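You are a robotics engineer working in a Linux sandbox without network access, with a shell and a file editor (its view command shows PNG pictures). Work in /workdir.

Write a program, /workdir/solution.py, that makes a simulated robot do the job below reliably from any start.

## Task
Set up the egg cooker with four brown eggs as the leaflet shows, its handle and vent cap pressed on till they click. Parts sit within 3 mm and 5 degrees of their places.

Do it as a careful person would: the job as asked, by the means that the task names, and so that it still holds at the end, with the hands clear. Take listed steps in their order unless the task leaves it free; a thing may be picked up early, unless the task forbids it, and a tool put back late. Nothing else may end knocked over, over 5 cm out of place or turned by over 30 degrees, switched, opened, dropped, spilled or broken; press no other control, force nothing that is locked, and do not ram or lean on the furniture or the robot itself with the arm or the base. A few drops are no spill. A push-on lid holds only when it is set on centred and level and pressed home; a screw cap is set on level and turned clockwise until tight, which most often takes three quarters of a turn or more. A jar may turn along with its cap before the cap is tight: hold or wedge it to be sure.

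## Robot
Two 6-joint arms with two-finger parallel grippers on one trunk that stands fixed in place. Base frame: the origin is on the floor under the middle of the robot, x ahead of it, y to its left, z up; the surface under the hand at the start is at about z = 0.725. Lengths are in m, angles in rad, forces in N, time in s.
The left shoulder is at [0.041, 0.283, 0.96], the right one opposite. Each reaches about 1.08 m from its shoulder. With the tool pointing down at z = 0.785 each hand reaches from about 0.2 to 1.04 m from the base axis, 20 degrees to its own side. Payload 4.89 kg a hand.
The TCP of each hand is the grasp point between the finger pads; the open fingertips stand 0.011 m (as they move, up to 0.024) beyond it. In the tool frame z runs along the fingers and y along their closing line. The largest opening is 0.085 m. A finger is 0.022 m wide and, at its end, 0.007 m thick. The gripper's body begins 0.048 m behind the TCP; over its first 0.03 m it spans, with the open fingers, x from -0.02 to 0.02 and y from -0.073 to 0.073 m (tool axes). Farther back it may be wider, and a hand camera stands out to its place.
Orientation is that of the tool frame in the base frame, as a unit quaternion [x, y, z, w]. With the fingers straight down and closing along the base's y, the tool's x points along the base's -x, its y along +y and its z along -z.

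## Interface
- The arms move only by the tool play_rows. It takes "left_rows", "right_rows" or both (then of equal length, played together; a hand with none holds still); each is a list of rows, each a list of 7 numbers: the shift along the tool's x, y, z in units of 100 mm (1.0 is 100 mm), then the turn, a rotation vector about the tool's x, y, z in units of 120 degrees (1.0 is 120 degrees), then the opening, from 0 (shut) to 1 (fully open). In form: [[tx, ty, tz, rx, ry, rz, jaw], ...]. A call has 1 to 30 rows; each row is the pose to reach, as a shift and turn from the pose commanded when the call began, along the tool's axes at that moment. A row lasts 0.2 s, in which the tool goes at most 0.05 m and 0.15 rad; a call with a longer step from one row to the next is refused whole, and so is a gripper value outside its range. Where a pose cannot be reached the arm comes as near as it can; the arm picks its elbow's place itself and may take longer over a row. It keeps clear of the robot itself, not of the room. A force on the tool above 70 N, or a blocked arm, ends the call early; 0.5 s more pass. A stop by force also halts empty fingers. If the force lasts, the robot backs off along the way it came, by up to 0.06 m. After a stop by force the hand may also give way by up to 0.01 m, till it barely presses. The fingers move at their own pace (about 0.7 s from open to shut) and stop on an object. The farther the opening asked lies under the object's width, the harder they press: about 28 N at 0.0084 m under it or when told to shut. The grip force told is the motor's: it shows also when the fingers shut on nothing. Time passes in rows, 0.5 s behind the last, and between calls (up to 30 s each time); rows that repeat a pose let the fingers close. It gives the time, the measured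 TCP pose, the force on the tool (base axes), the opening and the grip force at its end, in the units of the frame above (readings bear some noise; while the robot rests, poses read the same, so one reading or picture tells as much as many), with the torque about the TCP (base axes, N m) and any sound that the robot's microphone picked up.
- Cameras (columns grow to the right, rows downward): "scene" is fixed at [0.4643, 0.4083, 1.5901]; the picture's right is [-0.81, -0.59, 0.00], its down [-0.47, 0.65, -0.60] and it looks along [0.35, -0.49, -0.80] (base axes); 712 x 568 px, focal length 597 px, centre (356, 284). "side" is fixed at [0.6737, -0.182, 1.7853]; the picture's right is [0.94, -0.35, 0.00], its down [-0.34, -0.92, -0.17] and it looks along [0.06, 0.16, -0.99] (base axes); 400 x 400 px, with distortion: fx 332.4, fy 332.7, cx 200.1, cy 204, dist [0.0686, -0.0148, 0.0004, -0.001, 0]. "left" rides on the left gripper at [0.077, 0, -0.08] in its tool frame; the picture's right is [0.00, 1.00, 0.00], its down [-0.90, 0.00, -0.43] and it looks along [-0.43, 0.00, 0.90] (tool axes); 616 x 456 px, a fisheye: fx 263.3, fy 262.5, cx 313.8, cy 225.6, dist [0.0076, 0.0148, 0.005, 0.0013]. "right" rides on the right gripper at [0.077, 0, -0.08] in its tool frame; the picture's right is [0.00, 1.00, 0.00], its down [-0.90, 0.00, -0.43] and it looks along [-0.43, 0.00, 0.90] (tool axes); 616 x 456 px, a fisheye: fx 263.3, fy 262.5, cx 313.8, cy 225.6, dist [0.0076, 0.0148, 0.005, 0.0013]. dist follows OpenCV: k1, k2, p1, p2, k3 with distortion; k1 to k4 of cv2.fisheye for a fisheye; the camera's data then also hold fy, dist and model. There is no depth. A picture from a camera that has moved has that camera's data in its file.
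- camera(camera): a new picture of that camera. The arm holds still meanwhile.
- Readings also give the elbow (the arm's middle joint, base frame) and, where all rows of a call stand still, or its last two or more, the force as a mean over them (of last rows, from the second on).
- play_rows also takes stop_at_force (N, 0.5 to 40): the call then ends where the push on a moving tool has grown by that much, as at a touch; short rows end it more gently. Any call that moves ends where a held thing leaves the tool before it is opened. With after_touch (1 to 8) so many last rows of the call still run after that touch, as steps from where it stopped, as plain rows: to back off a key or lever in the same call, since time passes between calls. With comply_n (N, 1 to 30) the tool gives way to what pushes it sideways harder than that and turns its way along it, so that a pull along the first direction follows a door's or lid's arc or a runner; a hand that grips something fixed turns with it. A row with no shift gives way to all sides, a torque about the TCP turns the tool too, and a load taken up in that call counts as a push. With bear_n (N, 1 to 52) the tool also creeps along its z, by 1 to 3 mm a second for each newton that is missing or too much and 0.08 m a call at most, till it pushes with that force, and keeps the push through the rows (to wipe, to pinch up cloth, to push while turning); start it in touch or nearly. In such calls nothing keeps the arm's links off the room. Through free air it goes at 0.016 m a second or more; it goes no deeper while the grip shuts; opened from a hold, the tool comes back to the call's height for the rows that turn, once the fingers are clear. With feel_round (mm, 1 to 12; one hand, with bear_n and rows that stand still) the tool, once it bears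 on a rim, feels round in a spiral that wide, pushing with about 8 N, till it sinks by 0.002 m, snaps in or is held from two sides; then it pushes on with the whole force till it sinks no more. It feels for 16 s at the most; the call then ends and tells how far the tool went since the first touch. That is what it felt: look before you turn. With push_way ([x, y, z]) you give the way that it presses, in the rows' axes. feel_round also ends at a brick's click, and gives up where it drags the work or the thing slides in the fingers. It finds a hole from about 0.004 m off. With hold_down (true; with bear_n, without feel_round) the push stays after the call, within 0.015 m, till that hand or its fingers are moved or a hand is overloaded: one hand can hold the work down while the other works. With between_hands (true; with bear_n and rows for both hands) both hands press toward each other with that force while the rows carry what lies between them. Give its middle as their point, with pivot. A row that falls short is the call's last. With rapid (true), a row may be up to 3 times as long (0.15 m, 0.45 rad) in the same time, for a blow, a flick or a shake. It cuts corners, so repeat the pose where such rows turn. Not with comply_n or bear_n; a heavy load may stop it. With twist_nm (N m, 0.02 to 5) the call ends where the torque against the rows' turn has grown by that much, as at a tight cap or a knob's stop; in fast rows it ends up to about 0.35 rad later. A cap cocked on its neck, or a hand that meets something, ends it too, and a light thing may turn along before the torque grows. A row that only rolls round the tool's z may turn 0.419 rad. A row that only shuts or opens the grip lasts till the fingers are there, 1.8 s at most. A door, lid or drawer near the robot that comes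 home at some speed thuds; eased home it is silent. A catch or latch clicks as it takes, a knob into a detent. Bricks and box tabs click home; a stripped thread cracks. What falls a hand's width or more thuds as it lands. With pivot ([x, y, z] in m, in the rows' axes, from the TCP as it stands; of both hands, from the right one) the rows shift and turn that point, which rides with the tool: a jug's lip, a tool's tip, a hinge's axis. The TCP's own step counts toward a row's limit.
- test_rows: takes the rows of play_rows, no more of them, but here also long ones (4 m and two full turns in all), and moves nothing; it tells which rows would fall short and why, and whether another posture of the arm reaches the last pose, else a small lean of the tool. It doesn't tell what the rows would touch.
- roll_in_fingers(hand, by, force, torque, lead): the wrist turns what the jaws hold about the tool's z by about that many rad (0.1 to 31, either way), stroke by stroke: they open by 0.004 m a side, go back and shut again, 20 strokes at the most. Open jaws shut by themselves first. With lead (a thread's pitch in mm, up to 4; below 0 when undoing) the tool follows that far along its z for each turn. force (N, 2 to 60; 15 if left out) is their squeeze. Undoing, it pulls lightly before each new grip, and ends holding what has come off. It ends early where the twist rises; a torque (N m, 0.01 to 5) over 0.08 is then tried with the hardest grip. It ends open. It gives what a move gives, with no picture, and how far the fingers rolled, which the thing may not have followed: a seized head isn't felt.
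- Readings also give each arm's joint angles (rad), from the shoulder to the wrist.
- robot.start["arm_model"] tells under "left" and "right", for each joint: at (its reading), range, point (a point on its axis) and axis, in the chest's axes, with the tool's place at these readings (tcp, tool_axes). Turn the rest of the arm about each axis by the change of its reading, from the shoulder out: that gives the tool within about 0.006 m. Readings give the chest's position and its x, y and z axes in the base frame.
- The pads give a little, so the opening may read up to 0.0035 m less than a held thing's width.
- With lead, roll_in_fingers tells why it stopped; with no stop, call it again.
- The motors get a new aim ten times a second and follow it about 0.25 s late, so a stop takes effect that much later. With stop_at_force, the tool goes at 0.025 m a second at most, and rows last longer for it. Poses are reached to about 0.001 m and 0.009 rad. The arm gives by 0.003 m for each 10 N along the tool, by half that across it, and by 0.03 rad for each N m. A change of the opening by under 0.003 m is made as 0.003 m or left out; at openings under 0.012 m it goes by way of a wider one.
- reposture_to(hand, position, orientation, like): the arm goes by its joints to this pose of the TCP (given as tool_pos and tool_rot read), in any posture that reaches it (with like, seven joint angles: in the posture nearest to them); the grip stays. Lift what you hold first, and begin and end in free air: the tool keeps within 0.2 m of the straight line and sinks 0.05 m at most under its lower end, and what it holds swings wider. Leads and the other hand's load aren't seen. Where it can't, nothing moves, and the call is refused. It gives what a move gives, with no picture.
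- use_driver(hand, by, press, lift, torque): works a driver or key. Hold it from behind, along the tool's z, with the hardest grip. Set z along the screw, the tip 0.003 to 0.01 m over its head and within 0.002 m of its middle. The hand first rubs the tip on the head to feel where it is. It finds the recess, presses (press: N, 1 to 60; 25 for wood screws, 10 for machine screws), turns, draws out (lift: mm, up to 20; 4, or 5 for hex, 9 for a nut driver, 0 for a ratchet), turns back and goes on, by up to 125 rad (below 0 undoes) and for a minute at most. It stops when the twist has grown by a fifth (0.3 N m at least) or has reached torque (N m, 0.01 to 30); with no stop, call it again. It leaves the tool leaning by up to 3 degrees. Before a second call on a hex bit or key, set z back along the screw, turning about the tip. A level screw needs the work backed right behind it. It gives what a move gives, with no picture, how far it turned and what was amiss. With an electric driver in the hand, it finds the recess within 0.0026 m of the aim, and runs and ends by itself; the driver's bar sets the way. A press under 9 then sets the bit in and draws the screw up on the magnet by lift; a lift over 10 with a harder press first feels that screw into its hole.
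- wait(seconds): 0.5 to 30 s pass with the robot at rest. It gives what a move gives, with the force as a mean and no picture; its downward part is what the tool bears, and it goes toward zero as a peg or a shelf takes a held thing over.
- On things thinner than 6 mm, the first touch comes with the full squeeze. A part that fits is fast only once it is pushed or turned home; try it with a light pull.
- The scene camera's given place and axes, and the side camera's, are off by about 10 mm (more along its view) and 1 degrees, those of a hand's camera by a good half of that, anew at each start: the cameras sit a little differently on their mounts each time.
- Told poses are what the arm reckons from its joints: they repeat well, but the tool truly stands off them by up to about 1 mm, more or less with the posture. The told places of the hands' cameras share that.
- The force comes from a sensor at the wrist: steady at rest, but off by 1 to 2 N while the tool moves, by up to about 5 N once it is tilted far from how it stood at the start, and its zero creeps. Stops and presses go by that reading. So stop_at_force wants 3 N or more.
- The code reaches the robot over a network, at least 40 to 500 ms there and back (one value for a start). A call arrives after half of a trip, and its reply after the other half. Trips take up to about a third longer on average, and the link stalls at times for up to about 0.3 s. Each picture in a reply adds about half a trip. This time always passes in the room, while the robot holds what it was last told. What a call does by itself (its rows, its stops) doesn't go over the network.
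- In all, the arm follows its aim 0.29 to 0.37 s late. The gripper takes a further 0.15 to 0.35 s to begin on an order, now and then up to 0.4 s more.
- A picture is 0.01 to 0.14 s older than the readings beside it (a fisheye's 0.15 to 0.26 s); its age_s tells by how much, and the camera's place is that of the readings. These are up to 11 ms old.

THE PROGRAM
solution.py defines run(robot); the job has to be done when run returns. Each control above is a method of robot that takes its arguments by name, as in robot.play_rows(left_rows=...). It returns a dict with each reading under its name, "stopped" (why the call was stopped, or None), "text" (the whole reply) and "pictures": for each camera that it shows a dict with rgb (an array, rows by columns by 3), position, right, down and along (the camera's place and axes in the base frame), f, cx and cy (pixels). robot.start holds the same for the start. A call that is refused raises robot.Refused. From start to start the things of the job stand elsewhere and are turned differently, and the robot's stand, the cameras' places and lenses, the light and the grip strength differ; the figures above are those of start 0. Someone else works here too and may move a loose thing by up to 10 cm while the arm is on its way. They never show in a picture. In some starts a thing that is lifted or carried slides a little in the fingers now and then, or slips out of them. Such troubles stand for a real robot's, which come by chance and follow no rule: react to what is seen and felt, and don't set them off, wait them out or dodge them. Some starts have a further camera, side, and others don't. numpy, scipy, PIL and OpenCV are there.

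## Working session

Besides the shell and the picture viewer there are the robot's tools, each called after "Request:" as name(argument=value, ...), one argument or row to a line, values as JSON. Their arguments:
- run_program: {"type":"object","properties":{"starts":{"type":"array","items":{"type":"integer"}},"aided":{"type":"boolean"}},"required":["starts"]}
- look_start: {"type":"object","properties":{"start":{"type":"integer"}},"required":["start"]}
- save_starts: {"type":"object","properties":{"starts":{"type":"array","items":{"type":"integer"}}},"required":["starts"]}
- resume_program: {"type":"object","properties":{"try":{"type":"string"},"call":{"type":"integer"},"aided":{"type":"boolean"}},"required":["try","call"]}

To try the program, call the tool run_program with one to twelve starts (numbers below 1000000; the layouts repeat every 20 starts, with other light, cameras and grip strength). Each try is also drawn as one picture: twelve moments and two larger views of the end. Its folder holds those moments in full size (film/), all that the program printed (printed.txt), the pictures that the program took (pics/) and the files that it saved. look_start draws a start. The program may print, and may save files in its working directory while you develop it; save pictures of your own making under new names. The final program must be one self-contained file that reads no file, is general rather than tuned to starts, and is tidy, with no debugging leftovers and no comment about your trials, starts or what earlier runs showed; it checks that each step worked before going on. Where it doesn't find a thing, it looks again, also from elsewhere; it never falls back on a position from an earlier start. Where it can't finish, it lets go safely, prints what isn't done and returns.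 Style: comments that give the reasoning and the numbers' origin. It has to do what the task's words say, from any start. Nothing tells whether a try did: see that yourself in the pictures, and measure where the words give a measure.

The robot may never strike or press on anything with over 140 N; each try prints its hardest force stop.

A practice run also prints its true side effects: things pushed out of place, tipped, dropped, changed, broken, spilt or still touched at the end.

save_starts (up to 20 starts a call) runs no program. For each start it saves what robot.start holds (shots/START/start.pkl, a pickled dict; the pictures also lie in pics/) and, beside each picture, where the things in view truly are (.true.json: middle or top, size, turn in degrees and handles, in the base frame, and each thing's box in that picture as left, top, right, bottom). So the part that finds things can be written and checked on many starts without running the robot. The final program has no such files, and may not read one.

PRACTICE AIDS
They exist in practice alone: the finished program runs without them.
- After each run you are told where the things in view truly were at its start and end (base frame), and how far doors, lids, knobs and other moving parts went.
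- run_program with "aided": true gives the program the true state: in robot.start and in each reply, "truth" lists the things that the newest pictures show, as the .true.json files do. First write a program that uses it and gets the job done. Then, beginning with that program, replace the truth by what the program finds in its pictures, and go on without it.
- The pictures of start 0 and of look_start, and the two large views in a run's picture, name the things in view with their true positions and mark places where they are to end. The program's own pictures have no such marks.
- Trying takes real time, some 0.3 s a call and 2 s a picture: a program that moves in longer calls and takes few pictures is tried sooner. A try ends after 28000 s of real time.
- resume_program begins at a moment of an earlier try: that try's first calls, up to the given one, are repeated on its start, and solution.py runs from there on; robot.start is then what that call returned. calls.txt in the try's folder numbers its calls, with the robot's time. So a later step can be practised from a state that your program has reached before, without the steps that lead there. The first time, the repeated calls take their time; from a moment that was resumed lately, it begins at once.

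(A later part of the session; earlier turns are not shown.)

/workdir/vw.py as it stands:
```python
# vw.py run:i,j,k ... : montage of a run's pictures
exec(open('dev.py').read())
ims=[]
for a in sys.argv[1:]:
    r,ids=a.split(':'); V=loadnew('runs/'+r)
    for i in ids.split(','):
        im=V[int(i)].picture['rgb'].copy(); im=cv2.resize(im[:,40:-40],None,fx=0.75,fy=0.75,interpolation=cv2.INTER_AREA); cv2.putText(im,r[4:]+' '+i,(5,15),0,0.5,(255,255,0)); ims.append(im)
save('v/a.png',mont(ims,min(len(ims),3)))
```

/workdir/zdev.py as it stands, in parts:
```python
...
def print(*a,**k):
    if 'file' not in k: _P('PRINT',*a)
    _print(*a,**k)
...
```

Request:
run_program(
  starts=[44,45,46,47,48,49,50,51,52,53,54,55],
)

```text
start 44: the program ran to its end; ended at 521 s after 283 calls; force stops 0; side effects: none; picture: runs/019_start44/film.png
truly, at the start (base frame, m): egg cooker base middle [0.808, -0.084, 0.757], turned -98.0 degrees; egg rack middle [0.876, 0.2, 0.745], turned -99.0 degrees; brown egg middle [0.693, 0.277, 0.767], turned -99.0 degrees; brown egg middle [0.767, 0.265, 0.767], turned -99.0 degrees; brown egg middle [0.681, 0.203, 0.767], turned -99.0 degrees; brown egg middle [0.756, 0.191, 0.767], turned -99.0 degrees; dome lid middle [0.808, -0.36, 0.786], turned -96.0 degrees; rack handle middle [0.66, -0.284, 0.769], turned -96.0 degrees; steam vent cap middle [0.649, -0.394, 0.745], turned -96.0 degrees; grey prep board middle [0.749, -0.354, 0.735], turned -96.0 degrees; white prep board middle [0.803, 0.222, 0.741], turned -99.0 degrees; yellow beaker middle [0.885, -0.55, 0.769], turned -90.0 degrees
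truly, at the end (base frame, m): egg cooker base middle [0.752, -0.084, 0.757], turned -98.0 degrees; egg rack middle [0.753, -0.083, 0.787], turned -98.0 degrees; brown egg middle [0.788, -0.056, 0.809], turned -61.0 degrees; brown egg middle [0.779, -0.118, 0.809], turned -153.0 degrees; brown egg middle [0.717, -0.11, 0.809], turned -62.0 degrees; brown egg middle [0.726, -0.047, 0.809], turned -152.0 degrees; dome lid middle [0.752, -0.083, 0.834], turned -97.0 degrees; rack handle middle [0.753, -0.083, 0.823], turned -97.0 degrees; steam vent cap middle [0.752, -0.083, 0.891], turned -98.0 degrees; grey prep board middle [0.749, -0.354, 0.735], turned -96.0 degrees; white prep board middle [0.803, 0.221, 0.741], turned -99.0 degrees; yellow beaker middle [0.885, -0.55, 0.769], turned -90.0 degrees
lid onto the base: the lid is no longer where it was seen
The egg cooker is set up.

start 45: the program ran to its end; ended at 473 s after 286 calls; force stops 0; side effects: none; picture: runs/019_start45/film.png
truly, at the start (base frame, m): egg cooker base middle [0.841, -0.039, 0.757], turned -79.0 degrees; egg rack middle [0.875, 0.198, 0.745], turned -95.0 degrees; brown egg middle [0.688, 0.263, 0.767], turned -95.0 degrees; brown egg middle [0.763, 0.256, 0.767], turned -95.0 degrees; brown egg middle [0.681, 0.189, 0.767], turned -95.0 degrees; brown egg middle [0.756, 0.182, 0.767], turned -95.0 degrees; dome lid middle [0.811, -0.303, 0.786], turned -94.0 degrees; rack handle middle [0.66, -0.232, 0.769], turned -94.0 degrees; steam vent cap middle [0.653, -0.341, 0.745], turned -94.0 degrees; grey prep board middle [0.751, -0.298, 0.735], turned -94.0 degrees; white prep board middle [0.802, 0.215, 0.741], turned -95.0 degrees
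truly, at the end (base frame, m): egg cooker base middle [0.783, -0.041, 0.757], turned -82.0 degrees; egg rack middle [0.783, -0.04, 0.787], turned -82.0 degrees; brown egg middle [0.747, -0.013, 0.809], turned -132.0 degrees; brown egg middle [0.819, -0.066, 0.809], turned -132.0 degrees; brown egg middle [0.757, -0.075, 0.809], turned -42.0 degrees; brown egg middle [0.81, -0.004, 0.809], turned -42.0 degrees; dome lid middle [0.783, -0.042, 0.834], turned -93.0 degrees; rack handle middle [0.783, -0.04, 0.823], turned -94.0 degrees; steam vent cap middle [0.783, -0.042, 0.891], turned -95.0 degrees; grey prep board middle [0.751, -0.298, 0.735], turned -94.0 degrees; white prep board middle [0.802, 0.215, 0.741], turned -95.0 degrees; yellow beaker middle [0.885, -0.55, 0.769], turned -90.0 degrees
The egg cooker is set up.

start 46: the program ran to its end; ended at 543 s after 293 calls; force stops 0; side effects: none; picture: runs/019_start46/film.png
truly, at the start (base frame, m): egg cooker base middle [0.784, -0.067, 0.757], turned -84.0 degrees; egg rack middle [0.874, 0.178, 0.745], turned -104.0 degrees; brown egg middle [0.699, 0.272, 0.767], turned -104.0 degrees; brown egg middle [0.772, 0.253, 0.767], turned -104.0 degrees; brown egg middle [0.68, 0.2, 0.767], turned -104.0 degrees; brown egg middle [0.753, 0.181, 0.767], turned -104.0 degrees; dome lid middle [0.82, -0.33, 0.786], turned -75.0 degrees; rack handle middle [0.655, -0.311, 0.769], turned -75.0 degrees; steam vent cap middle [0.683, -0.418, 0.745], turned -75.0 degrees; grey prep board middle [0.762, -0.345, 0.735], turned -75.0 degrees; white prep board middle [0.803, 0.207, 0.741], turned -104.0 degrees
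truly, at the end (base frame, m): egg cooker base middle [0.763, -0.067, 0.757], turned -84.0 degrees; egg rack middle [0.764, -0.067, 0.787], turned -84.0 degrees; brown egg middle [0.736, -0.102, 0.809], turned -53.0 degrees; brown egg middle [0.729, -0.039, 0.809], turned -143.0 degrees; brown egg middle [0.792, -0.032, 0.809], turned -50.0 degrees; brown egg middle [0.798, -0.095, 0.809], turned -143.0 degrees; dome lid middle [0.763, -0.067, 0.834], turned -74.0 degrees; rack handle middle [0.764, -0.067, 0.823], turned -79.0 degrees; steam vent cap middle [0.763, -0.067, 0.891], turned -75.0 degrees; grey prep board middle [0.762, -0.345, 0.735], turned -75.0 degrees; white prep board middle [0.803, 0.207, 0.741], turned -104.0 degrees; yellow beaker middle [0.885, -0.55, 0.769], turned -90.0 degrees
lid onto the base: the lid is no longer where it was seen
The egg cooker is set up.

start 47: the program ran to its end; ended at 489 s after 289 calls; force stops 0; side effects: none; picture: runs/019_start47/film.png
truly, at the start (base frame, m): egg cooker base middle [0.827, -0.039, 0.757], turned -92.0 degrees; egg rack middle [0.88, 0.176, 0.745], turned -96.0 degrees; brown egg middle [0.694, 0.245, 0.767], turned -96.0 degrees; brown egg middle [0.768, 0.237, 0.767], turned -96.0 degrees; brown egg middle [0.685, 0.171, 0.767], turned -96.0 degrees; brown egg middle [0.76, 0.162, 0.767], turned -96.0 degrees; dome lid middle [0.868, -0.313, 0.786], turned -107.0 degrees; rack handle middle [0.737, -0.211, 0.769], turned -107.0 degrees; steam vent cap middle [0.705, -0.316, 0.745], turned -107.0 degrees; grey prep board middle [0.81, -0.296, 0.735], turned -107.0 degrees; white prep board middle [0.806, 0.195, 0.741], turned -96.0 degrees; yellow beaker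 middle [0.885, -0.55, 0.769], turned -90.0 degrees
truly, at the end (base frame, m): egg cooker base middle [0.783, -0.042, 0.757], turned -95.0 degrees; egg rack middle [0.783, -0.042, 0.787], turned -94.0 degrees; brown egg middle [0.812, -0.075, 0.809], turned -146.0 degrees; brown egg middle [0.749, -0.071, 0.809], turned -55.0 degrees; brown egg middle [0.817, -0.013, 0.809], turned -55.0 degrees; brown egg middle [0.754, -0.008, 0.809], turned -145.0 degrees; dome lid middle [0.782, -0.042, 0.834], turned -107.0 degrees; rack handle middle [0.783, -0.042, 0.823], turned -106.0 degrees; steam vent cap middle [0.782, -0.042, 0.891], turned -107.0 degrees; grey prep board middle [0.81, -0.296, 0.735], turned -107.0 degrees; white prep board middle [0.806, 0.195, 0.741], turned -96.0 degrees; yellow beaker middle [0.885, -0.55, 0.769], turned -90.0 degrees
The egg cooker is set up.

start 48: the program ran to its end; ended at 582 s after 360 calls; force stops 0; side effects: none; picture: runs/019_start48/film.png
truly, at the start (base frame, m): egg cooker base middle [0.876, -0.045, 0.757], turned -92.0 degrees; egg rack middle [0.877, 0.185, 0.745], turned -104.0 degrees; brown egg middle [0.702, 0.277, 0.767], turned -104.0 degrees; brown egg middle [0.775, 0.259, 0.767], turned -104.0 degrees; brown egg middle [0.684, 0.205, 0.767], turned -104.0 degrees; brown egg middle [0.757, 0.186, 0.767], turned -104.0 degrees; dome lid middle [0.861, -0.288, 0.786], turned -84.0 degrees; rack handle middle [0.701, -0.245, 0.769], turned -84.0 degrees; steam vent cap middle [0.713, -0.354, 0.745], turned -84.0 degrees; grey prep board middle [0.802, -0.295, 0.735], turned -84.0 degrees; white prep board middle [0.807, 0.213, 0.741], turned -104.0 degrees
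truly, at the end (base frame, m): egg cooker base middle [0.781, -0.047, 0.757], turned -94.0 degrees; egg rack middle [0.783, -0.047, 0.787], turned -94.0 degrees; brown egg middle [0.812, -0.081, 0.809], turned -153.0 degrees; brown egg middle [0.817, -0.018, 0.809], turned -63.0 degrees; brown egg middle [0.754, -0.014, 0.809], turned -153.0 degrees; brown egg middle [0.749, -0.076, 0.809], turned -61.0 degrees; dome lid middle [0.781, -0.047, 0.834], turned -84.0 degrees; rack handle middle [0.783, -0.047, 0.823], turned -79.0 degrees; steam vent cap middle [0.781, -0.047, 0.891], turned -84.0 degrees; grey prep board middle [0.802, -0.295, 0.735], turned -84.0 degrees; white prep board middle [0.807, 0.213, 0.741], turned -104.0 degrees; yellow beaker middle [0.885, -0.55, 0.769], turned -90.0 degrees
The egg cooker is set up.

start 49: the program ran to its end; ended at 390 s after 268 calls; force stops 0; side effects: none; picture: runs/019_start49/film.png
truly, at the start (base frame, m): egg cooker base middle [0.782, -0.051, 0.757], turned -99.0 degrees; egg rack middle [0.839, 0.18, 0.745], turned -86.0 degrees; brown egg middle [0.644, 0.213, 0.767], turned -86.0 degrees; brown egg middle [0.719, 0.219, 0.767], turned -86.0 degrees; brown egg middle [0.649, 0.138, 0.767], turned -86.0 degrees; brown egg middle [0.724, 0.144, 0.767], turned -86.0 degrees; dome lid middle [0.875, -0.328, 0.786], turned -92.0 degrees; rack handle middle [0.722, -0.263, 0.769], turned -92.0 degrees; steam vent cap middle [0.719, -0.373, 0.745], turned -92.0 degrees; white prep board middle [0.764, 0.184, 0.741], turned -86.0 degrees
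truly, at the end (base frame, m): egg cooker base middle [0.782, -0.051, 0.757], turned -99.0 degrees; egg rack middle [0.782, -0.051, 0.787], turned -100.0 degrees; brown egg middle [0.818, -0.025, 0.809], turned -52.0 degrees; brown egg middle [0.808, -0.088, 0.809], turned -141.0 degrees; brown egg middle [0.746, -0.077, 0.809], turned -51.0 degrees; brown egg middle [0.756, -0.015, 0.809], turned -142.0 degrees; dome lid middle [0.783, -0.051, 0.834], turned -92.0 degrees; rack handle middle [0.782, -0.051, 0.823], turned -92.0 degrees; steam vent cap middle [0.783, -0.051, 0.891], turned -92.0 degrees; white prep board middle [0.764, 0.184, 0.741], turned -86.0 degrees; grey prep board middle [0.815, -0.326, 0.735], turned -92.0 degrees; yellow beaker middle [0.885, -0.55, 0.769], turned -90.0 degrees
The egg cooker is set up.

start 50: the program ran to its end; ended at 467 s after 271 calls; force stops 0; side effects: none; picture: runs/019_start50/film.png
truly, at the start (base frame, m): egg cooker base middle [0.776, -0.037, 0.757], turned -68.0 degrees; egg rack middle [0.876, 0.233, 0.745], turned -83.0 degrees; brown egg middle [0.679, 0.256, 0.767], turned -83.0 degrees; brown egg middle [0.754, 0.265, 0.767], turned -83.0 degrees; brown egg middle [0.689, 0.181, 0.767], turned -83.0 degrees; brown egg middle [0.763, 0.191, 0.767], turned -83.0 degrees; dome lid middle [0.829, -0.281, 0.786], turned -85.0 degrees; rack handle middle [0.669, -0.235, 0.769], turned -85.0 degrees; steam vent cap middle [0.679, -0.345, 0.745], turned -85.0 degrees; grey prep board middle [0.77, -0.287, 0.735], turned -85.0 degrees; white prep board middle [0.801, 0.234, 0.741], turned -83.0 degrees; yellow beaker middle [0.885, -0.55, 0.769], turned -90.0 degrees; green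 beaker middle [0.98, -0.505, 0.769], turned -90.0 degrees
truly, at the end (base frame, m): egg cooker base middle [0.776, -0.037, 0.757], turned -68.0 degrees; egg rack middle [0.776, -0.039, 0.787], turned -69.0 degrees; brown egg middle [0.794, 0.002, 0.809], turned -16.0 degrees; brown egg middle [0.816, -0.057, 0.809], turned -103.0 degrees; brown egg middle [0.735, -0.021, 0.809], turned -106.0 degrees; brown egg middle [0.758, -0.08, 0.809], turned -16.0 degrees; dome lid middle [0.776, -0.038, 0.834], turned -85.0 degrees; rack handle middle [0.776, -0.039, 0.823], turned -76.0 degrees; steam vent cap middle [0.776, -0.038, 0.891], turned -80.0 degrees; grey prep board middle [0.77, -0.287, 0.735], turned -85.0 degrees; white prep board middle [0.801, 0.234, 0.741], turned -83.0 degrees; yellow beaker middle [0.885, -0.55, 0.769], turned -90.0 degrees
The egg cooker is set up.

start 51: the program ran to its end; ended at 813 s after 466 calls; force stops 0; side effects: none; picture: runs/019_start51/film.png
truly, at the start (base frame, m): egg cooker base middle [0.788, -0.055, 0.757], turned -99.0 degrees; egg rack middle [0.884, 0.181, 0.745], turned -87.0 degrees; brown egg middle [0.689, 0.217, 0.767], turned -87.0 degrees; brown egg middle [0.764, 0.221, 0.767], turned -87.0 degrees; brown egg middle [0.693, 0.142, 0.767], turned -87.0 degrees; brown egg middle [0.768, 0.146, 0.767], turned -87.0 degrees; dome lid middle [0.835, -0.323, 0.786], turned -102.0 degrees; rack handle middle [0.696, -0.233, 0.769], turned -102.0 degrees; steam vent cap middle [0.673, -0.34, 0.745], turned -102.0 degrees; grey prep board middle [0.777, -0.311, 0.735], turned -102.0 degrees; white prep board middle [0.808, 0.186, 0.741], turned -87.0 degrees; yellow beaker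 middle [0.885, -0.55, 0.769], turned -90.0 degrees
truly, at the end (base frame, m): egg cooker base middle [0.774, -0.055, 0.757], turned -99.0 degrees; egg rack middle [0.773, -0.055, 0.787], turned -100.0 degrees; brown egg middle [0.737, -0.08, 0.809], turned -44.0 degrees; brown egg middle [0.748, -0.018, 0.809], turned -139.0 degrees; brown egg middle [0.799, -0.091, 0.809], turned -138.0 degrees; brown egg middle [0.81, -0.03, 0.809], turned -48.0 degrees; dome lid middle [0.774, -0.055, 0.834], turned -105.0 degrees; rack handle middle [0.773, -0.055, 0.823], turned -103.0 degrees; steam vent cap middle [0.774, -0.055, 0.891], turned -102.0 degrees; grey prep board middle [0.777, -0.311, 0.735], turned -102.0 degrees; white prep board middle [0.808, 0.186, 0.741], turned -87.0 degrees; yellow beaker middle [0.885, -0.55, 0.769], turned -90.0 degrees
egg 1 into its cup: the egg slipped out of the fingers
egg 3 into its cup: the egg slipped out of the fingers
egg 3 into its cup: the egg is no longer where it was seen
egg 3 into its cup: the egg is no longer where it was seen
egg 3 into its cup: the egg doesn't stand upright in its cup
The egg has fallen over.
egg 4 into its cup: the egg is no longer where it was seen
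egg 4 into its cup: the egg doesn't stand upright in its cup
The egg cooker is set up.

start 52: the program ran to its end; ended at 490 s after 263 calls; force stops 0; side effects: none; picture: runs/019_start52/film.png
truly, at the start (base frame, m): egg cooker base middle [0.758, -0.076, 0.757], turned -87.0 degrees; egg rack middle [0.837, 0.187, 0.745], turned -88.0 degrees; brown egg middle [0.643, 0.227, 0.767], turned -88.0 degrees; brown egg middle [0.717, 0.23, 0.767], turned -88.0 degrees; brown egg middle [0.645, 0.152, 0.767], turned -88.0 degrees; brown egg middle [0.72, 0.155, 0.767], turned -88.0 degrees; dome lid middle [0.86, -0.304, 0.786], turned -91.0 degrees; rack handle middle [0.706, -0.241, 0.769], turned -91.0 degrees; steam vent cap middle [0.705, -0.351, 0.745], turned -91.0 degrees; white prep board middle [0.761, 0.194, 0.741], turned -88.0 degrees; grey prep board middle [0.8, -0.303, 0.735], turned -91.0 degrees
truly, at the end (base frame, m): egg cooker base middle [0.758, -0.076, 0.757], turned -87.0 degrees; egg rack middle [0.76, -0.077, 0.787], turned -87.0 degrees; brown egg middle [0.789, -0.044, 0.809], turned -40.0 degrees; brown egg middle [0.793, -0.107, 0.809], turned -130.0 degrees; brown egg middle [0.73, -0.11, 0.809], turned -40.0 degrees; brown egg middle [0.726, -0.047, 0.809], turned -130.0 degrees; dome lid middle [0.758, -0.077, 0.834], turned -91.0 degrees; rack handle middle [0.76, -0.077, 0.823], turned -91.0 degrees; steam vent cap middle [0.758, -0.077, 0.891], turned -92.0 degrees; white prep board middle [0.761, 0.194, 0.741], turned -88.0 degrees; grey prep board middle [0.8, -0.303, 0.735], turned -91.0 degrees; yellow beaker middle [0.885, -0.55, 0.769], turned -90.0 degrees
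The egg cooker is set up.

start 53: the program ran to its end; ended at 389 s after 268 calls; force stops 0; side effects: none; picture: runs/019_start53/film.png
truly, at the start (base frame, m): egg cooker base middle [0.759, -0.054, 0.757], turned -63.0 degrees; egg rack middle [0.845, 0.184, 0.745], turned -95.0 degrees; brown egg middle [0.657, 0.247, 0.767], turned -95.0 degrees; brown egg middle [0.732, 0.241, 0.767], turned -95.0 degrees; brown egg middle [0.651, 0.172, 0.767], turned -95.0 degrees; brown egg middle [0.726, 0.166, 0.767], turned -95.0 degrees; dome lid middle [0.88, -0.321, 0.786], turned -90.0 degrees; rack handle middle [0.725, -0.262, 0.769], turned -90.0 degrees; steam vent cap middle [0.725, -0.372, 0.745], turned -90.0 degrees; grey prep board middle [0.82, -0.321, 0.735], turned -90.0 degrees; white prep board middle [0.771, 0.2, 0.741], turned -95.0 degrees; yellow beaker middle [0.885, -0.55, 0.769], turned -90.0 degrees
truly, at the end (base frame, m): egg cooker base middle [0.759, -0.054, 0.757], turned -63.0 degrees; egg rack middle [0.761, -0.054, 0.787], turned -64.0 degrees; brown egg middle [0.775, -0.011, 0.809], turned -25.0 degrees; brown egg middle [0.803, -0.068, 0.809], turned -115.0 degrees; brown egg middle [0.719, -0.039, 0.809], turned -114.0 degrees; brown egg middle [0.746, -0.096, 0.809], turned -25.0 degrees; dome lid middle [0.76, -0.054, 0.834], turned -90.0 degrees; rack handle middle [0.761, -0.054, 0.823], turned -90.0 degrees; steam vent cap middle [0.76, -0.054, 0.891], turned -90.0 degrees; white prep board middle [0.771, 0.199, 0.741], turned -95.0 degrees; grey prep board middle [0.82, -0.321, 0.735], turned -90.0 degrees; yellow beaker middle [0.885, -0.55, 0.769], turned -90.0 degrees
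The egg cooker is set up.

start 54: the program ran to its end; ended at 498 s after 314 calls; force stops 0; side effects: none; picture: runs/019_start54/film.png
truly, at the start (base frame, m): egg cooker base middle [0.853, -0.05, 0.757], turned -92.0 degrees; egg rack middle [0.878, 0.212, 0.745], turned -97.0 degrees; brown egg middle [0.693, 0.284, 0.767], turned -97.0 degrees; brown egg middle [0.768, 0.274, 0.767], turned -97.0 degrees; brown egg middle [0.683, 0.21, 0.767], turned -97.0 degrees; brown egg middle [0.758, 0.2, 0.767], turned -97.0 degrees; dome lid middle [0.88, -0.296, 0.786], turned -86.0 degrees; rack handle middle [0.721, -0.247, 0.769], turned -86.0 degrees; steam vent cap middle [0.729, -0.356, 0.745], turned -86.0 degrees; grey prep board middle [0.82, -0.3, 0.735], turned -86.0 degrees; white prep board middle [0.805, 0.232, 0.741], turned -97.0 degrees
truly, at the end (base frame, m): egg cooker base middle [0.776, 0.003, 0.757], turned -98.0 degrees; egg rack middle [0.778, 0.003, 0.787], turned -97.0 degrees; brown egg middle [0.743, -0.024, 0.809], turned -60.0 degrees; brown egg middle [0.813, 0.031, 0.809], turned -62.0 degrees; brown egg middle [0.75, 0.039, 0.809], turned -150.0 degrees; brown egg middle [0.805, -0.032, 0.809], turned -150.0 degrees; dome lid middle [0.776, 0.003, 0.834], turned -81.0 degrees; rack handle middle [0.778, 0.003, 0.823], turned -81.0 degrees; steam vent cap middle [0.776, 0.003, 0.891], turned -80.0 degrees; white prep board middle [0.805, 0.232, 0.741], turned -97.0 degrees; grey prep board middle [0.82, -0.3, 0.735], turned -86.0 degrees; yellow beaker middle [0.885, -0.55, 0.769], turned -90.0 degrees
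rack into the base: the hand touched something on its way down
handle into the rack: the handle slipped out of the fingers
vent cap onto the lid: the cap slipped out of the fingers
The egg cooker is set up.

start 55: the program ran to its end; ended at 515 s after 272 calls; force stops 0; side effects: none; picture: runs/019_start55/film.png
truly, at the start (base frame, m): egg cooker base middle [0.809, -0.021, 0.757], turned -88.0 degrees; egg rack middle [0.815, 0.22, 0.745], turned -92.0 degrees; brown egg middle [0.625, 0.275, 0.767], turned -92.0 degrees; brown egg middle [0.7, 0.272, 0.767], turned -92.0 degrees; brown egg middle [0.622, 0.2, 0.767], turned -92.0 degrees; brown egg middle [0.697, 0.197, 0.767], turned -92.0 degrees; dome lid middle [0.881, -0.328, 0.786], turned -87.0 degrees; rack handle middle [0.723, -0.277, 0.769], turned -87.0 degrees; steam vent cap middle [0.729, -0.387, 0.745], turned -87.0 degrees; white prep board middle [0.741, 0.233, 0.741], turned -92.0 degrees; grey prep board middle [0.821, -0.332, 0.735], turned -87.0 degrees
truly, at the end (base frame, m): egg cooker base middle [0.794, -0.019, 0.757], turned -86.0 degrees; egg rack middle [0.794, -0.019, 0.787], turned -86.0 degrees; brown egg middle [0.823, 0.015, 0.809], turned -42.0 degrees; brown egg middle [0.828, -0.048, 0.809], turned -132.0 degrees; brown egg middle [0.765, -0.053, 0.809], turned -43.0 degrees; brown egg middle [0.76, 0.01, 0.809], turned -133.0 degrees; dome lid middle [0.793, -0.02, 0.834], turned -87.0 degrees; rack handle middle [0.794, -0.019, 0.823], turned -86.0 degrees; steam vent cap middle [0.793, -0.02, 0.891], turned -81.0 degrees; white prep board middle [0.741, 0.233, 0.741], turned -92.0 degrees; grey prep board middle [0.821, -0.332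, 0.735], turned -87.0 degrees; yellow beaker middle [0.885, -0.55, 0.769], turned -90.0 degrees
The egg cooker is set up.
```

```bash
cd /workdir && for r in runs/019_start{48,50,52,53,54}; do echo "== $r"; sed -n '/STEP true_up/,/STEP put_lid/p' $r/trace.txt | grep -E 'dots|fit base|play r' | sed -E 's/ +/ /g' | cut -c1-120; done; echo; sed -n '/STEP put_rack/,/STEP put_handle/p' runs/019_start54/trace.txt | grep -vE 'scan|dots' | sed -E 's/ +/ /g' | cut -c1-150 | sed -n 10,50p
```

```text
== runs/019_start48
 483.0 play r 11 [782.6 -46.6 894.4] e [-0.4 -0.0 -0.6] F [0.4 0.5 -0.3] gap 84.7 
 483.0 dots 102 9 [782.8 -46.6 774.9] lean[-0.0 0.0] yaw -4.0 
 483.0 fit base [102] sup 0.88 seen 1.00 [781.3 -46.2 725.0] lean[0.0 0.0] yaw -0.0 
== runs/019_start50
 367.5 play r 11 [777.2 -37.4 894.5] e [-0.3 -0.2 -0.5] F [0.3 0.3 0.6] gap 84.8 
 367.5 dots 76 11 [775.2 -38.4 775.1] lean[0.2 0.3] yaw 21.1 
 367.5 fit base [76] sup 0.92 seen 1.00 [776.1 -37.0 725.1] lean[0.0 -0.0] yaw 0.0 
== runs/019_start52
 382.4 play r 10 [758.6 -76.9 894.7] e [-0.0 -0.1 -0.3] F [-0.6 -0.5 -0.2] gap 85.1 
 382.4 dots 73 8 [759.6 -77.8 775.2] lean[-0.0 0.0] yaw 3.1 
 382.4 fit base [73] sup 0.88 seen 1.00 [758.4 -77.0 725.0] lean[0.0 0.0] yaw -0.0 
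== runs/019_start53
 303.6 play r 10 [758.2 -54.5 895.3] e [-1.1 0.2 0.3] F [-0.1 0.3 -0.3] gap 85.2 
 303.6 dots 74 10 [761.2 -54.1 774.7] lean[-0.3 0.1] yaw 25.6 
 303.6 fit base [74] sup 0.88 seen 1.00 [759.9 -54.6 724.9] lean[0.0 -0.0] yaw -0.0 
== runs/019_start54
 377.7 play r 12 [775.0 2.8 893.1] e [-1.8 0.3 -1.9] F [-0.4 -0.3 -0.2] gap 85.1 
 377.7 dots 85 10 [777.6 3.5 775.7] lean[-0.5 0.5] yaw -6.7 
 377.7 fit base [85] sup 0.87 seen 1.00 [776.0 3.2 725.1] lean[0.0 -0.0] yaw -0.0 

 15.8 play l 14 [872.8 211.7 833.3] e [0.2 -0.4 0.3] F [0.0 -0.4 0.3] gap 85.1 {'stop_at_force': 5} 
 15.8 look #3 call 10 left [872.8 211.7 833.3] yaw -52
 18.4 play l 8 [872.6 211.8 818.0] e [0.0 -0.3 0.0] F [-0.5 -0.1 0.7] gap 85.1 {'stop_at_force': 5} 
 18.4 look #4 call 12 left [872.6 211.8 818.0] yaw 0
 18.4 calib ('[-1.1 -1.3 -12.4]', '[878.3 211.5 733.0] lean[-0.0 0.1] yaw -7.7', '')
 20.3 play l 3 [872.0 211.6 875.0] e [-0.6 -0.4 0.4] F [-0.2 -0.1 0.3] gap 85.1 
 21.9 play l 4 [799.3 220.3 954.3] e [-0.7 0.3 -0.7] F [-0.7 -0.7 0.0] gap 85.1 
 21.9 look #5 call 15 left [799.3 220.3 954.3] yaw 0
 25.5 play l 6 [799.1 29.9 954.3] e [-0.9 -0.1 -0.7] F [-0.5 0.1 0.5] gap 85.1 
 25.5 look #6 call 17 left [799.1 29.9 954.3] yaw 0
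 28.5 play l 4 [808.3 -23.9 884.8] e [0.2 0.4 -0.2] F [-0.3 -0.1 0.5] gap 85.1 
 28.5 look #7 call 19 left [808.3 -23.9 884.8] yaw 0
 28.5 fit base [7] sup 0.84 seen 0.94 [853.9 -51.1 725.0] lean[-0.0 0.0] yaw 0.0 
 31.9 play l 2 [819.1 -51.1 874.3] e [0.2 0.0 -0.3] F [-0.3 0.1 0.0] gap 0.0 
 35.8 play l 9 [818.6 -50.1 804.5] e [-0.3 1.0 7.5] F [-0.7 0.3 1.3] gap 0.0 {'stop_at_force': 5} STOP 
 37.0 play l 2 [818.8 -50.2 834.8] e [0.2 -0.1 0.3] F [-0.3 -0.4 -0.1] gap 0.0 
 37.0 PRINT rack into the base: the hand touched something on its way down
 38.4 play l 1 [818.7 -50.2 834.7] e [0.0 -0.1 0.1] F [-0.4 -0.3 -0.2] gap 9.9 
 39.9 play l 4 [818.8 -50.1 874.8] e [0.1 0.1 0.2] F [-0.1 0.0 -0.3] gap 9.9 
 39.9 STEP put_rack (1,) call 24
 42.3 play l 8 [878.2 212.1 925.4] e [-0.1 0.6 0.4] F [-0.4 -0.7 0.5] gap 84.7 
 42.3 look #8 call 26 left [878.2 212.1 925.4] yaw -0
 47.4 play l 9 [879.8 211.0 848.6] e [0.4 -0.1 0.6] F [-0.5 0.2 0.4] gap 84.7 {'stop_at_force': 5} 
 47.4 look #9 call 28 left [879.8 211.0 848.6] yaw -0
 49.2 play l 2 [879.0 210.8 874.7] e [-0.5 -0.3 0.1] F [-0.3 -0.3 -0.3] gap 84.7 
 51.5 play l 8 [808.5 -24.6 885.1] e [0.2 -0.6 0.1] F [-0.6 -0.7 0.0] gap 84.7 
 51.5 look #10 call 31 left [808.5 -24.6 885.1] yaw 0
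 51.5 fit base [10] sup 0.16 seen 0.94 [855.9 -51.3 725.0] lean[-0.0 -0.0] yaw 0.0 
 53.1 play l 2 [809.1 -24.3 926.0] e [0.8 -0.3 1.0] F [-0.1 -0.2 0.2] gap 84.7 
 53.1 look #11 call 33 left [809.1 -24.3 926.0] yaw 0
 56.6 play l 3 [778.0 3.5 885.5] e [0.8 0.4 0.5] F [-0.1 -0.9 0.2] gap 84.7 
 56.6 look #12 call 35 left [778.0 3.5 885.5] yaw -0
 56.6 fit base [12] sup 0.99 seen 1.00 [776.9 2.5 724.7] lean[0.0 0.0] yaw 0.0 
 60.8 play l 5 [657.3 2.3 875.2] e [0.4 -0.2 0.2] F [0.2 -0.5 0.0] gap 84.7 
 60.8 look #13 call 37 left [657.3 2.3 875.2] yaw -0
 60.8 fit base [13] sup 0.71 seen 0.53 [776.5 2.1 725.0] lean[-0.0 0.0] yaw 0.0 
 60.8 button -8.3 
 62.5 play l 3 [657.9 19.3 874.9] e [0.2 -0.0 -0.1] F [-0.1 -0.7 -0.3] gap 84.7 
 62.5 look #14 call 39 left [657.9 19.3 874.9] yaw -8
 62.5 fit base [14] sup 0.74 seen 0.53 [776.7 2.1 725.0] lean[-0.0 0.0] yaw 0.0 
 62.5 button -7.8 
```

```bash
cd /workdir && cat > rackoff.py <<'EOF'
import glob,re,sys,numpy as np
for r in sorted(glob.glob('runs/'+sys.argv[1]+'*')):
    base=None; out=[]; step=None; cur=[]
    for l in open(r+'/trace.txt'):
        m=re.search(r'STEP (\w+)',l)
        if m or 'END' in l:
            if cur: out.append(f"{step[4:7]}({cur[-1][0]:.1f},{cur[-1][1]:.1f},{cur[-1][2]:.1f})")
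            cur=[]; step=m and m.group(1)
        m=re.search(r'fit base \[\d+\] sup ([\d.]+) seen ([\d.]+) \[([-\d.]+) ([-\d.]+)',l)
        if m and float(m.group(1))>0.6: base=np.array([float(m.group(3)),float(m.group(4))])
        m=re.search(r'dots \d+ \d+ \[([-\d.]+) ([-\d.]+) 77[3-7]\.\d\].* yaw ([-\d.]+)',l)
        if m and base is not None: cur.append([*(np.array([float(m.group(1)),float(m.group(2))])-base),float(m.group(3))])
    print(r[9:],*out)
EOF
python3 rackoff.py 019
```

```text
start44 rac(1.0,0.3,-7.3) han(-0.1,1.0,-7.5) egg(-0.1,1.7,-7.6) egg(0.2,1.5,-7.5) egg(0.1,1.6,-7.5) egg(0.4,1.3,-7.6) _up(0.2,2.0,-7.8)
start45 rac(0.7,-1.1,8.3) han(0.4,0.2,9.2) egg(-0.6,1.2,8.0) egg(-0.7,2.1,8.1) egg(0.1,2.0,8.3) egg(0.0,2.0,8.4) _up(-0.1,2.7,9.4)
start46 rac(-0.5,-0.2,6.1) han(-0.3,-0.8,5.7) egg(-0.3,0.0,6.1) egg(0.0,0.3,6.4) egg(0.4,1.1,6.3) egg(0.6,0.6,6.2) _up(0.3,0.0,6.0)
start47 rac(0.2,-0.3,-4.1) han(0.2,0.1,-4.3) egg(-0.5,0.8,-3.9) egg(-0.2,0.7,-4.0) egg(0.2,1.1,-3.7) egg(0.0,0.8,-4.0) _up(0.5,0.9,-4.0)
start48 rac(0.7,0.4,-4.3) han(0.4,-0.1,-4.3) egg(1.4,0.4,-3.5) egg(1.3,0.1,-4.0) egg(1.0,-0.3,-4.4) egg(1.5,-0.3,-4.3) _up(-0.2,0.0,-4.0)
start49 rac(0.3,-0.1,-10.3) han(-0.5,1.1,-9.7) egg(0.4,-0.6,-10.4) egg(-1.2,-0.1,-10.3) egg(-1.0,-0.9,-10.5) egg(-0.4,-1.0,-10.6) _up(-0.6,-0.4,-10.1)
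start50 rac(0.3,-0.3,22.1) han(0.2,0.2,21.8) egg(-0.9,-0.5,21.6) egg(-0.1,-0.3,21.3) egg(-0.8,-1.7,21.5) egg(-1.1,-1.2,21.6) _up(-2.3,-1.2,21.1)
start51 rac(0.0,0.0,-9.1) han(-0.3,-1.2,-9.4) egg(-0.2,1.3,-9.0) egg(-0.6,0.4,-8.8) egg(0.3,0.2,-9.3) egg(0.5,0.6,-9.3) egg(0.3,-0.1,-9.3) egg(-1.7,0.6,-10.5) egg(-1.0,0.7,-9.9) egg(-0.8,0.7,-10.2) egg(-1.1,0.5,-10.1) egg(-0.6,0.4,-10.5) _up(-0.8,-0.5,-10.7)
start52 rac(0.7,-0.5,3.5) han(0.5,-0.4,3.6) egg(1.0,-0.4,3.0) egg(1.4,-0.8,3.0) egg(1.0,-0.6,3.2) egg(0.9,-0.6,3.0) _up(1.0,-1.0,3.1)
start53 rac(-0.3,0.4,25.5) han(1.7,1.3,25.9) egg(1.1,0.3,25.3) egg(-0.1,-0.1,25.0) egg(1.1,-0.4,25.3) egg(1.2,-0.3,25.0) _up(1.9,0.6,25.6)
start54 rac(-0.5,-0.4,-7.7) han(0.8,0.1,-7.1) egg(1.7,0.4,-7.4) egg(1.2,0.5,-7.3) egg(1.1,0.2,-7.6) egg(1.3,0.4,-7.3) _up(0.8,1.0,-6.7)
start55 rac(0.1,0.2,4.4) han(-0.3,-0.2,4.9) egg(0.4,1.1,4.6) egg(0.9,1.0,4.6) egg(0.3,0.9,4.4) egg(0.5,1.0,4.4) _up(0.1,0.1,5.0)
```

```bash
cd /workdir && sed -n '/STEP put_egg (2/,/STEP true_up/p' runs/019_start51/trace.txt | grep -E 'FALLEN|CLOSE_IN|GRIPPED|STOP|PRINT|SPOT|FCAND|SLIP|noreach|EGG|STEP|fit egg' | sed -E 's/ +/ /g; s/\{.*\}//; s/ yaw -?[0-9.]+ *$//' | cut -c1-120 | head -120
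```

```text
 300.3 STEP put_egg (2, 0) call 179
 313.7 fit egg [64] sup 0.99 seen 1.00 [763.6 221.5 739.0] lean[0.0 -0.0]
 313.7 fit egg [63, 64] sup 0.99 seen 1.00 [762.6 220.7 738.6] lean[2.1 1.2]
 313.7 fit egg [63, 64] sup 0.97 seen 1.00 [763.8 221.4 738.7] lean[0.0 0.0]
 313.7 fit egg [63, 64] sup 0.97 seen 1.00 [763.8 221.4 738.7] lean[0.0 0.0]
 313.7 CLOSE_IN egg yaw 0 lean 0 clear 63
 316.2 fit egg [65] sup 0.99 seen 1.00 [763.5 221.5 738.8] lean[0.0 0.0]
 319.3 fit egg [66] sup 0.90 seen 1.00 [764.1 221.4 738.7] lean[0.0 0.0]
 321.2 GRIPPED egg lean 0
 325.0 play l 10 [763.3 221.7 864.3] e [-0.2 0.1 -42.8] F [0.4 0.1 -0.6] gap 37.2 SLIP 
 325.0 PRINT egg 3 into its cup: the egg slipped out of the fingers
 328.0 STEP put_egg (2, 1) call 196
 341.2 fit egg [68, 69, 70] sup 0.43 seen 0.82 [738.3 -81.1 780.4] lean[1.2 1.0]
 341.2 EGG 2 None 
 354.9 fit egg [73] sup 0.70 seen 1.00 [692.8 212.1 737.3] lean[-0.0 -0.0]
 354.9 fit egg [72, 73] sup 0.80 seen 1.00 [690.2 218.1 740.3] lean[0.5 -9.1]
 354.9 fit egg [72, 73] sup 0.79 seen 1.00 [690.2 218.0 740.3] lean[0.5 -9.1]
 354.9 CLOSE_IN egg yaw -0 lean 9 clear 56
 357.4 fit egg [74] sup 0.76 seen 1.00 [690.5 217.9 740.2] lean[0.5 -9.1]
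 360.5 fit egg [75] sup 0.58 seen 1.00 [690.8 218.0 740.2] lean[0.5 -9.1]
 360.5 PRINT egg 3 into its cup: the egg is no longer where it was seen
 365.2 STEP put_egg (2, 2) call 218
 378.5 fit egg [77, 78, 79] sup 0.38 seen 0.81 [738.0 -81.9 780.5] lean[1.7 2.6]
 378.5 EGG 2 None 
 390.8 fit egg [82] sup 0.70 seen 1.00 [692.2 211.9 738.1] lean[-0.0 -0.0]
 390.8 fit egg [81, 82] sup 0.80 seen 1.00 [689.7 216.2 740.5] lean[0.9 -6.6]
 390.8 fit egg [81, 82] sup 0.71 seen 1.00 [689.7 212.2 740.9] lean[-0.0 -0.0]
 390.8 fit egg [81, 82] sup 0.70 seen 1.00 [689.7 212.2 740.9] lean[-0.0 -0.0]
 393.7 FALLEN egg [81, 82, 83] None
 393.7 CLOSE_IN egg yaw 0 lean 0 clear 65
 399.3 fit egg [84] sup 0.54 seen 1.00 [689.6 212.1 740.9] lean[-0.0 -0.0]
 399.3 PRINT egg 3 into its cup: the egg is no longer where it was seen
 403.3 STEP put_egg (2, 3) call 239
 416.9 fit egg [86, 87, 88] sup 0.42 seen 0.81 [738.2 -81.5 780.5] lean[1.0 1.6]
 416.9 EGG 2 None 
 429.5 fit egg [91] sup 0.72 seen 1.00 [692.2 212.1 737.8] lean[-0.0 -0.0]
 429.5 fit egg [90, 91] sup 0.81 seen 1.00 [685.1 220.2 741.2] lean[8.2 -12.7]
 429.5 fit egg [90, 91] sup 0.79 seen 1.00 [685.1 220.2 741.2] lean[8.2 -12.7]
 429.5 CLOSE_IN egg yaw -1 lean 15 clear 52
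 432.2 fit egg [92] sup 0.86 seen 1.00 [685.2 220.1 741.2] lean[8.2 -12.7]
 435.4 fit egg [93] sup 0.78 seen 1.00 [685.0 220.0 741.2] lean[8.2 -12.7]
 438.0 GRIPPED egg lean 0
 446.2 fit egg [94] sup 0.59 seen 0.75 [739.2 -80.2 864.1] lean[-0.5 -0.4]
 446.2 fit egg [94] sup 0.64 seen 0.75 [738.9 -80.2 865.1] lean[-1.4 -1.1]
 446.2 fit egg [94] sup 0.60 seen 0.76 [738.5 -80.5 864.8] lean[-0.1 0.2]
 450.6 fit egg [95] sup 0.71 seen 0.76 [742.5 -79.3 793.3] lean[-1.3 -0.9]
 450.6 fit egg [95] sup 0.73 seen 0.75 [742.4 -79.6 792.7] lean[-0.1 0.2]
 455.4 play l 10 [736.3 -81.3 824.4] e [0.5 0.6 3.0] F [0.7 0.1 0.4] gap 42.0  STOP 
 455.4 fit egg [96] sup 0.76 seen 0.76 [739.7 -79.5 778.6] lean[-1.0 -1.1]
 455.4 fit egg [96] sup 0.76 seen 0.77 [739.4 -79.8 778.2] lean[0.1 -0.3]
 470.2 fit egg [97, 98, 99] sup 0.91 seen 0.81 [735.6 -76.6 781.0] lean[2.4 -7.6]
 470.2 EGG 2 tilt 8.0 
 470.2 PRINT egg 3 into its cup: the egg doesn't stand upright in its cup
 470.2 STEP put_egg (2, 4) call 277
 484.8 fit egg [101, 102, 103] sup 0.90 seen 0.82 [735.8 -76.7 781.0] lean[1.8 -7.4]
 484.8 EGG 2 tilt 7.6 
 484.8 CLOSE_IN egg yaw 35 lean 8 clear 11
 490.5 fit egg [104] sup 0.99 seen 0.88 [736.3 -76.8 781.0] lean[1.8 -7.4]
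 493.7 fit egg [105] sup 0.98 seen 0.81 [735.9 -76.7 781.2] lean[1.8 -7.4]
 495.9 GRIPPED egg lean -0
 500.7 fit egg [106] sup 0.88 seen 0.71 [736.0 -80.3 809.1] lean[1.0 1.1]
 500.7 fit egg [106] sup 0.88 seen 0.73 [736.4 -80.0 809.2] lean[-0.2 0.2]
 503.0 fit egg [107] sup 0.97 seen 0.71 [736.6 -80.1 793.8] lean[0.9 0.8]
 503.0 fit egg [107] sup 0.94 seen 0.73 [736.9 -79.9 794.0] lean[-0.2 0.1]
 507.2 play l 10 [736.9 -79.4 824.9] e [-0.3 0.1 5.8] F [0.3 -0.5 0.6] gap 41.3  STOP 
 507.2 fit egg [108] sup 0.99 seen 0.72 [737.7 -79.3 780.8] lean[-1.6 -0.8]
 507.2 fit egg [108] sup 0.97 seen 0.72 [737.2 -79.7 780.5] lean[-0.2 0.1]
 522.0 fit egg [109, 110, 111] sup 0.94 seen 0.82 [736.6 -79.6 780.8] lean[0.4 -0.5]
 522.0 EGG 2 tilt 0.7 
 522.0 STEP put_egg (3, 0) call 310
 540.5 fit egg [115] sup 0.61 seen 1.00 [763.1 226.3 739.3] lean[0.0 0.0]
 543.4 FALLEN egg [114, 115, 116] sup 0.56 close 0.39 [789.5 234.0 754.9] tilt 59.0 to -161.8
 543.4 PRINT The egg has fallen over.
 556.1 SPOT 118 [858 214 733]
 556.1 CLOSE_IN egg yaw -162 lean 45 clear 53
 570.6 fit egg [119] sup 0.45 seen 1.00 [790.1 235.4 754.9] tilt 59.0 to -161.8 
 570.6 PRINT egg 4 into its cup: the egg is no longer where it was seen
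 575.0 STEP put_egg (3, 1) call 333
 594.8 fit egg [121, 122, 123] sup 0.34 seen 0.80 [747.5 -17.0 780.6] lean[1.1 -1.7]
 594.8 EGG 3 None 
 608.9 fit egg [126] sup 0.65 seen 1.00 [765.2 226.3 736.9] lean[-0.0 0.0]
 608.9 fit egg [125, 126] sup 0.88 seen 1.00 [761.6 215.5 741.7] tilt 17.8 to 84.3 
 608.9 fit egg [125, 126] sup 0.90 seen 1.00 [761.5 215.5 741.7] tilt 17.8 to 84.3 
 608.9 CLOSE_IN egg yaw 0 lean 18 clear 48
 611.8 fit egg [127] sup 0.94 seen 1.00 [761.6 215.8 741.6] tilt 17.8 to 84.3 
 614.9 fit egg [128] sup 0.79 seen 1.00 [761.7 215.9 741.5] tilt 17.8 to 84.3 
 617.5 GRIPPED egg lean 0
 625.6 fit egg [129] sup 0.82 seen 0.75 [748.3 -19.9 862.3] lean[-0.7 1.8]
 625.6 fit egg [129] sup 0.68 seen 0.76 [748.4 -19.8 861.5] lean[-0.2 0.3]
 631.3 fit egg [130] sup 0.86 seen 0.75 [746.7 -17.0 796.8] lean[0.1 0.6]
 631.3 fit egg [130] sup 0.81 seen 0.76 [746.7 -16.7 797.2] lean[-0.2 0.3]
 635.7 play l 9 [747.8 -16.8 825.1] e [0.1 -0.2 4.9] F [0.7 -0.1 0.6] gap 42.0  STOP 
 635.7 fit egg [131] sup 0.82 seen 0.76 [748.3 -18.4 780.2] lean[-0.4 1.4]
 635.7 fit egg [131] sup 0.77 seen 0.75 [748.8 -18.4 779.3] lean[0.2 0.1]
 650.1 fit egg [132, 133, 134] sup 0.96 seen 0.82 [747.6 -19.5 780.9] lean[1.3 4.1]
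 650.1 EGG 3 tilt 4.3 
 650.1 PRINT egg 4 into its cup: the egg doesn't stand upright in its cup
 650.1 STEP put_egg (3, 2) call 375
 664.6 fit egg [136, 137, 138] sup 0.93 seen 0.82 [747.3 -19.3 780.9] lean[1.7 4.1]
 664.6 EGG 3 tilt 4.4 
 664.6 CLOSE_IN egg yaw -55 lean 4 clear 13
 669.8 fit egg [139] sup 0.93 seen 0.85 [747.0 -19.4 780.9] lean[1.7 4.1]
 672.9 fit egg [140] sup 0.98 seen 0.79 [747.0 -19.3 780.8] lean[1.7 4.1]
 675.0 GRIPPED egg lean -0
 679.9 fit egg [141] sup 0.97 seen 0.73 [748.8 -18.6 810.0] lean[-0.1 0.2]
 679.9 fit egg [141] sup 0.99 seen 0.72 [748.9 -18.7 810.1] lean[-0.2 0.3]
 682.2 fit egg [142] sup 0.91 seen 0.73 [748.4 -18.4 794.0] lean[0.5 -0.7]
 682.2 fit egg [142] sup 0.92 seen 0.72 [748.6 -18.5 794.1] lean[0.0 -0.2]
 686.5 play l 9 [748.4 -17.7 824.9] e [-0.1 0.2 5.5] F [0.6 -0.4 0.7] gap 41.5  STOP 
 686.5 fit egg [143] sup 0.90 seen 0.72 [748.7 -18.0 780.6] lean[-0.4 0.3]
 686.5 fit egg [143] sup 0.90 seen 0.72 [748.5 -17.8 780.5] lean[-0.0 -0.2]
 700.8 fit egg [144, 145, 146] sup 0.91 seen 0.81 [748.6 -17.8 780.8] lean[0.0 0.5]
 700.8 EGG 3 tilt 0.5 
 700.8 STEP true_up_rack (0,) call 408
```

```bash
cd /workdir && python3 vw.py 019_start51:72,73,83,114,115,116
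```

```text
(no output)
```

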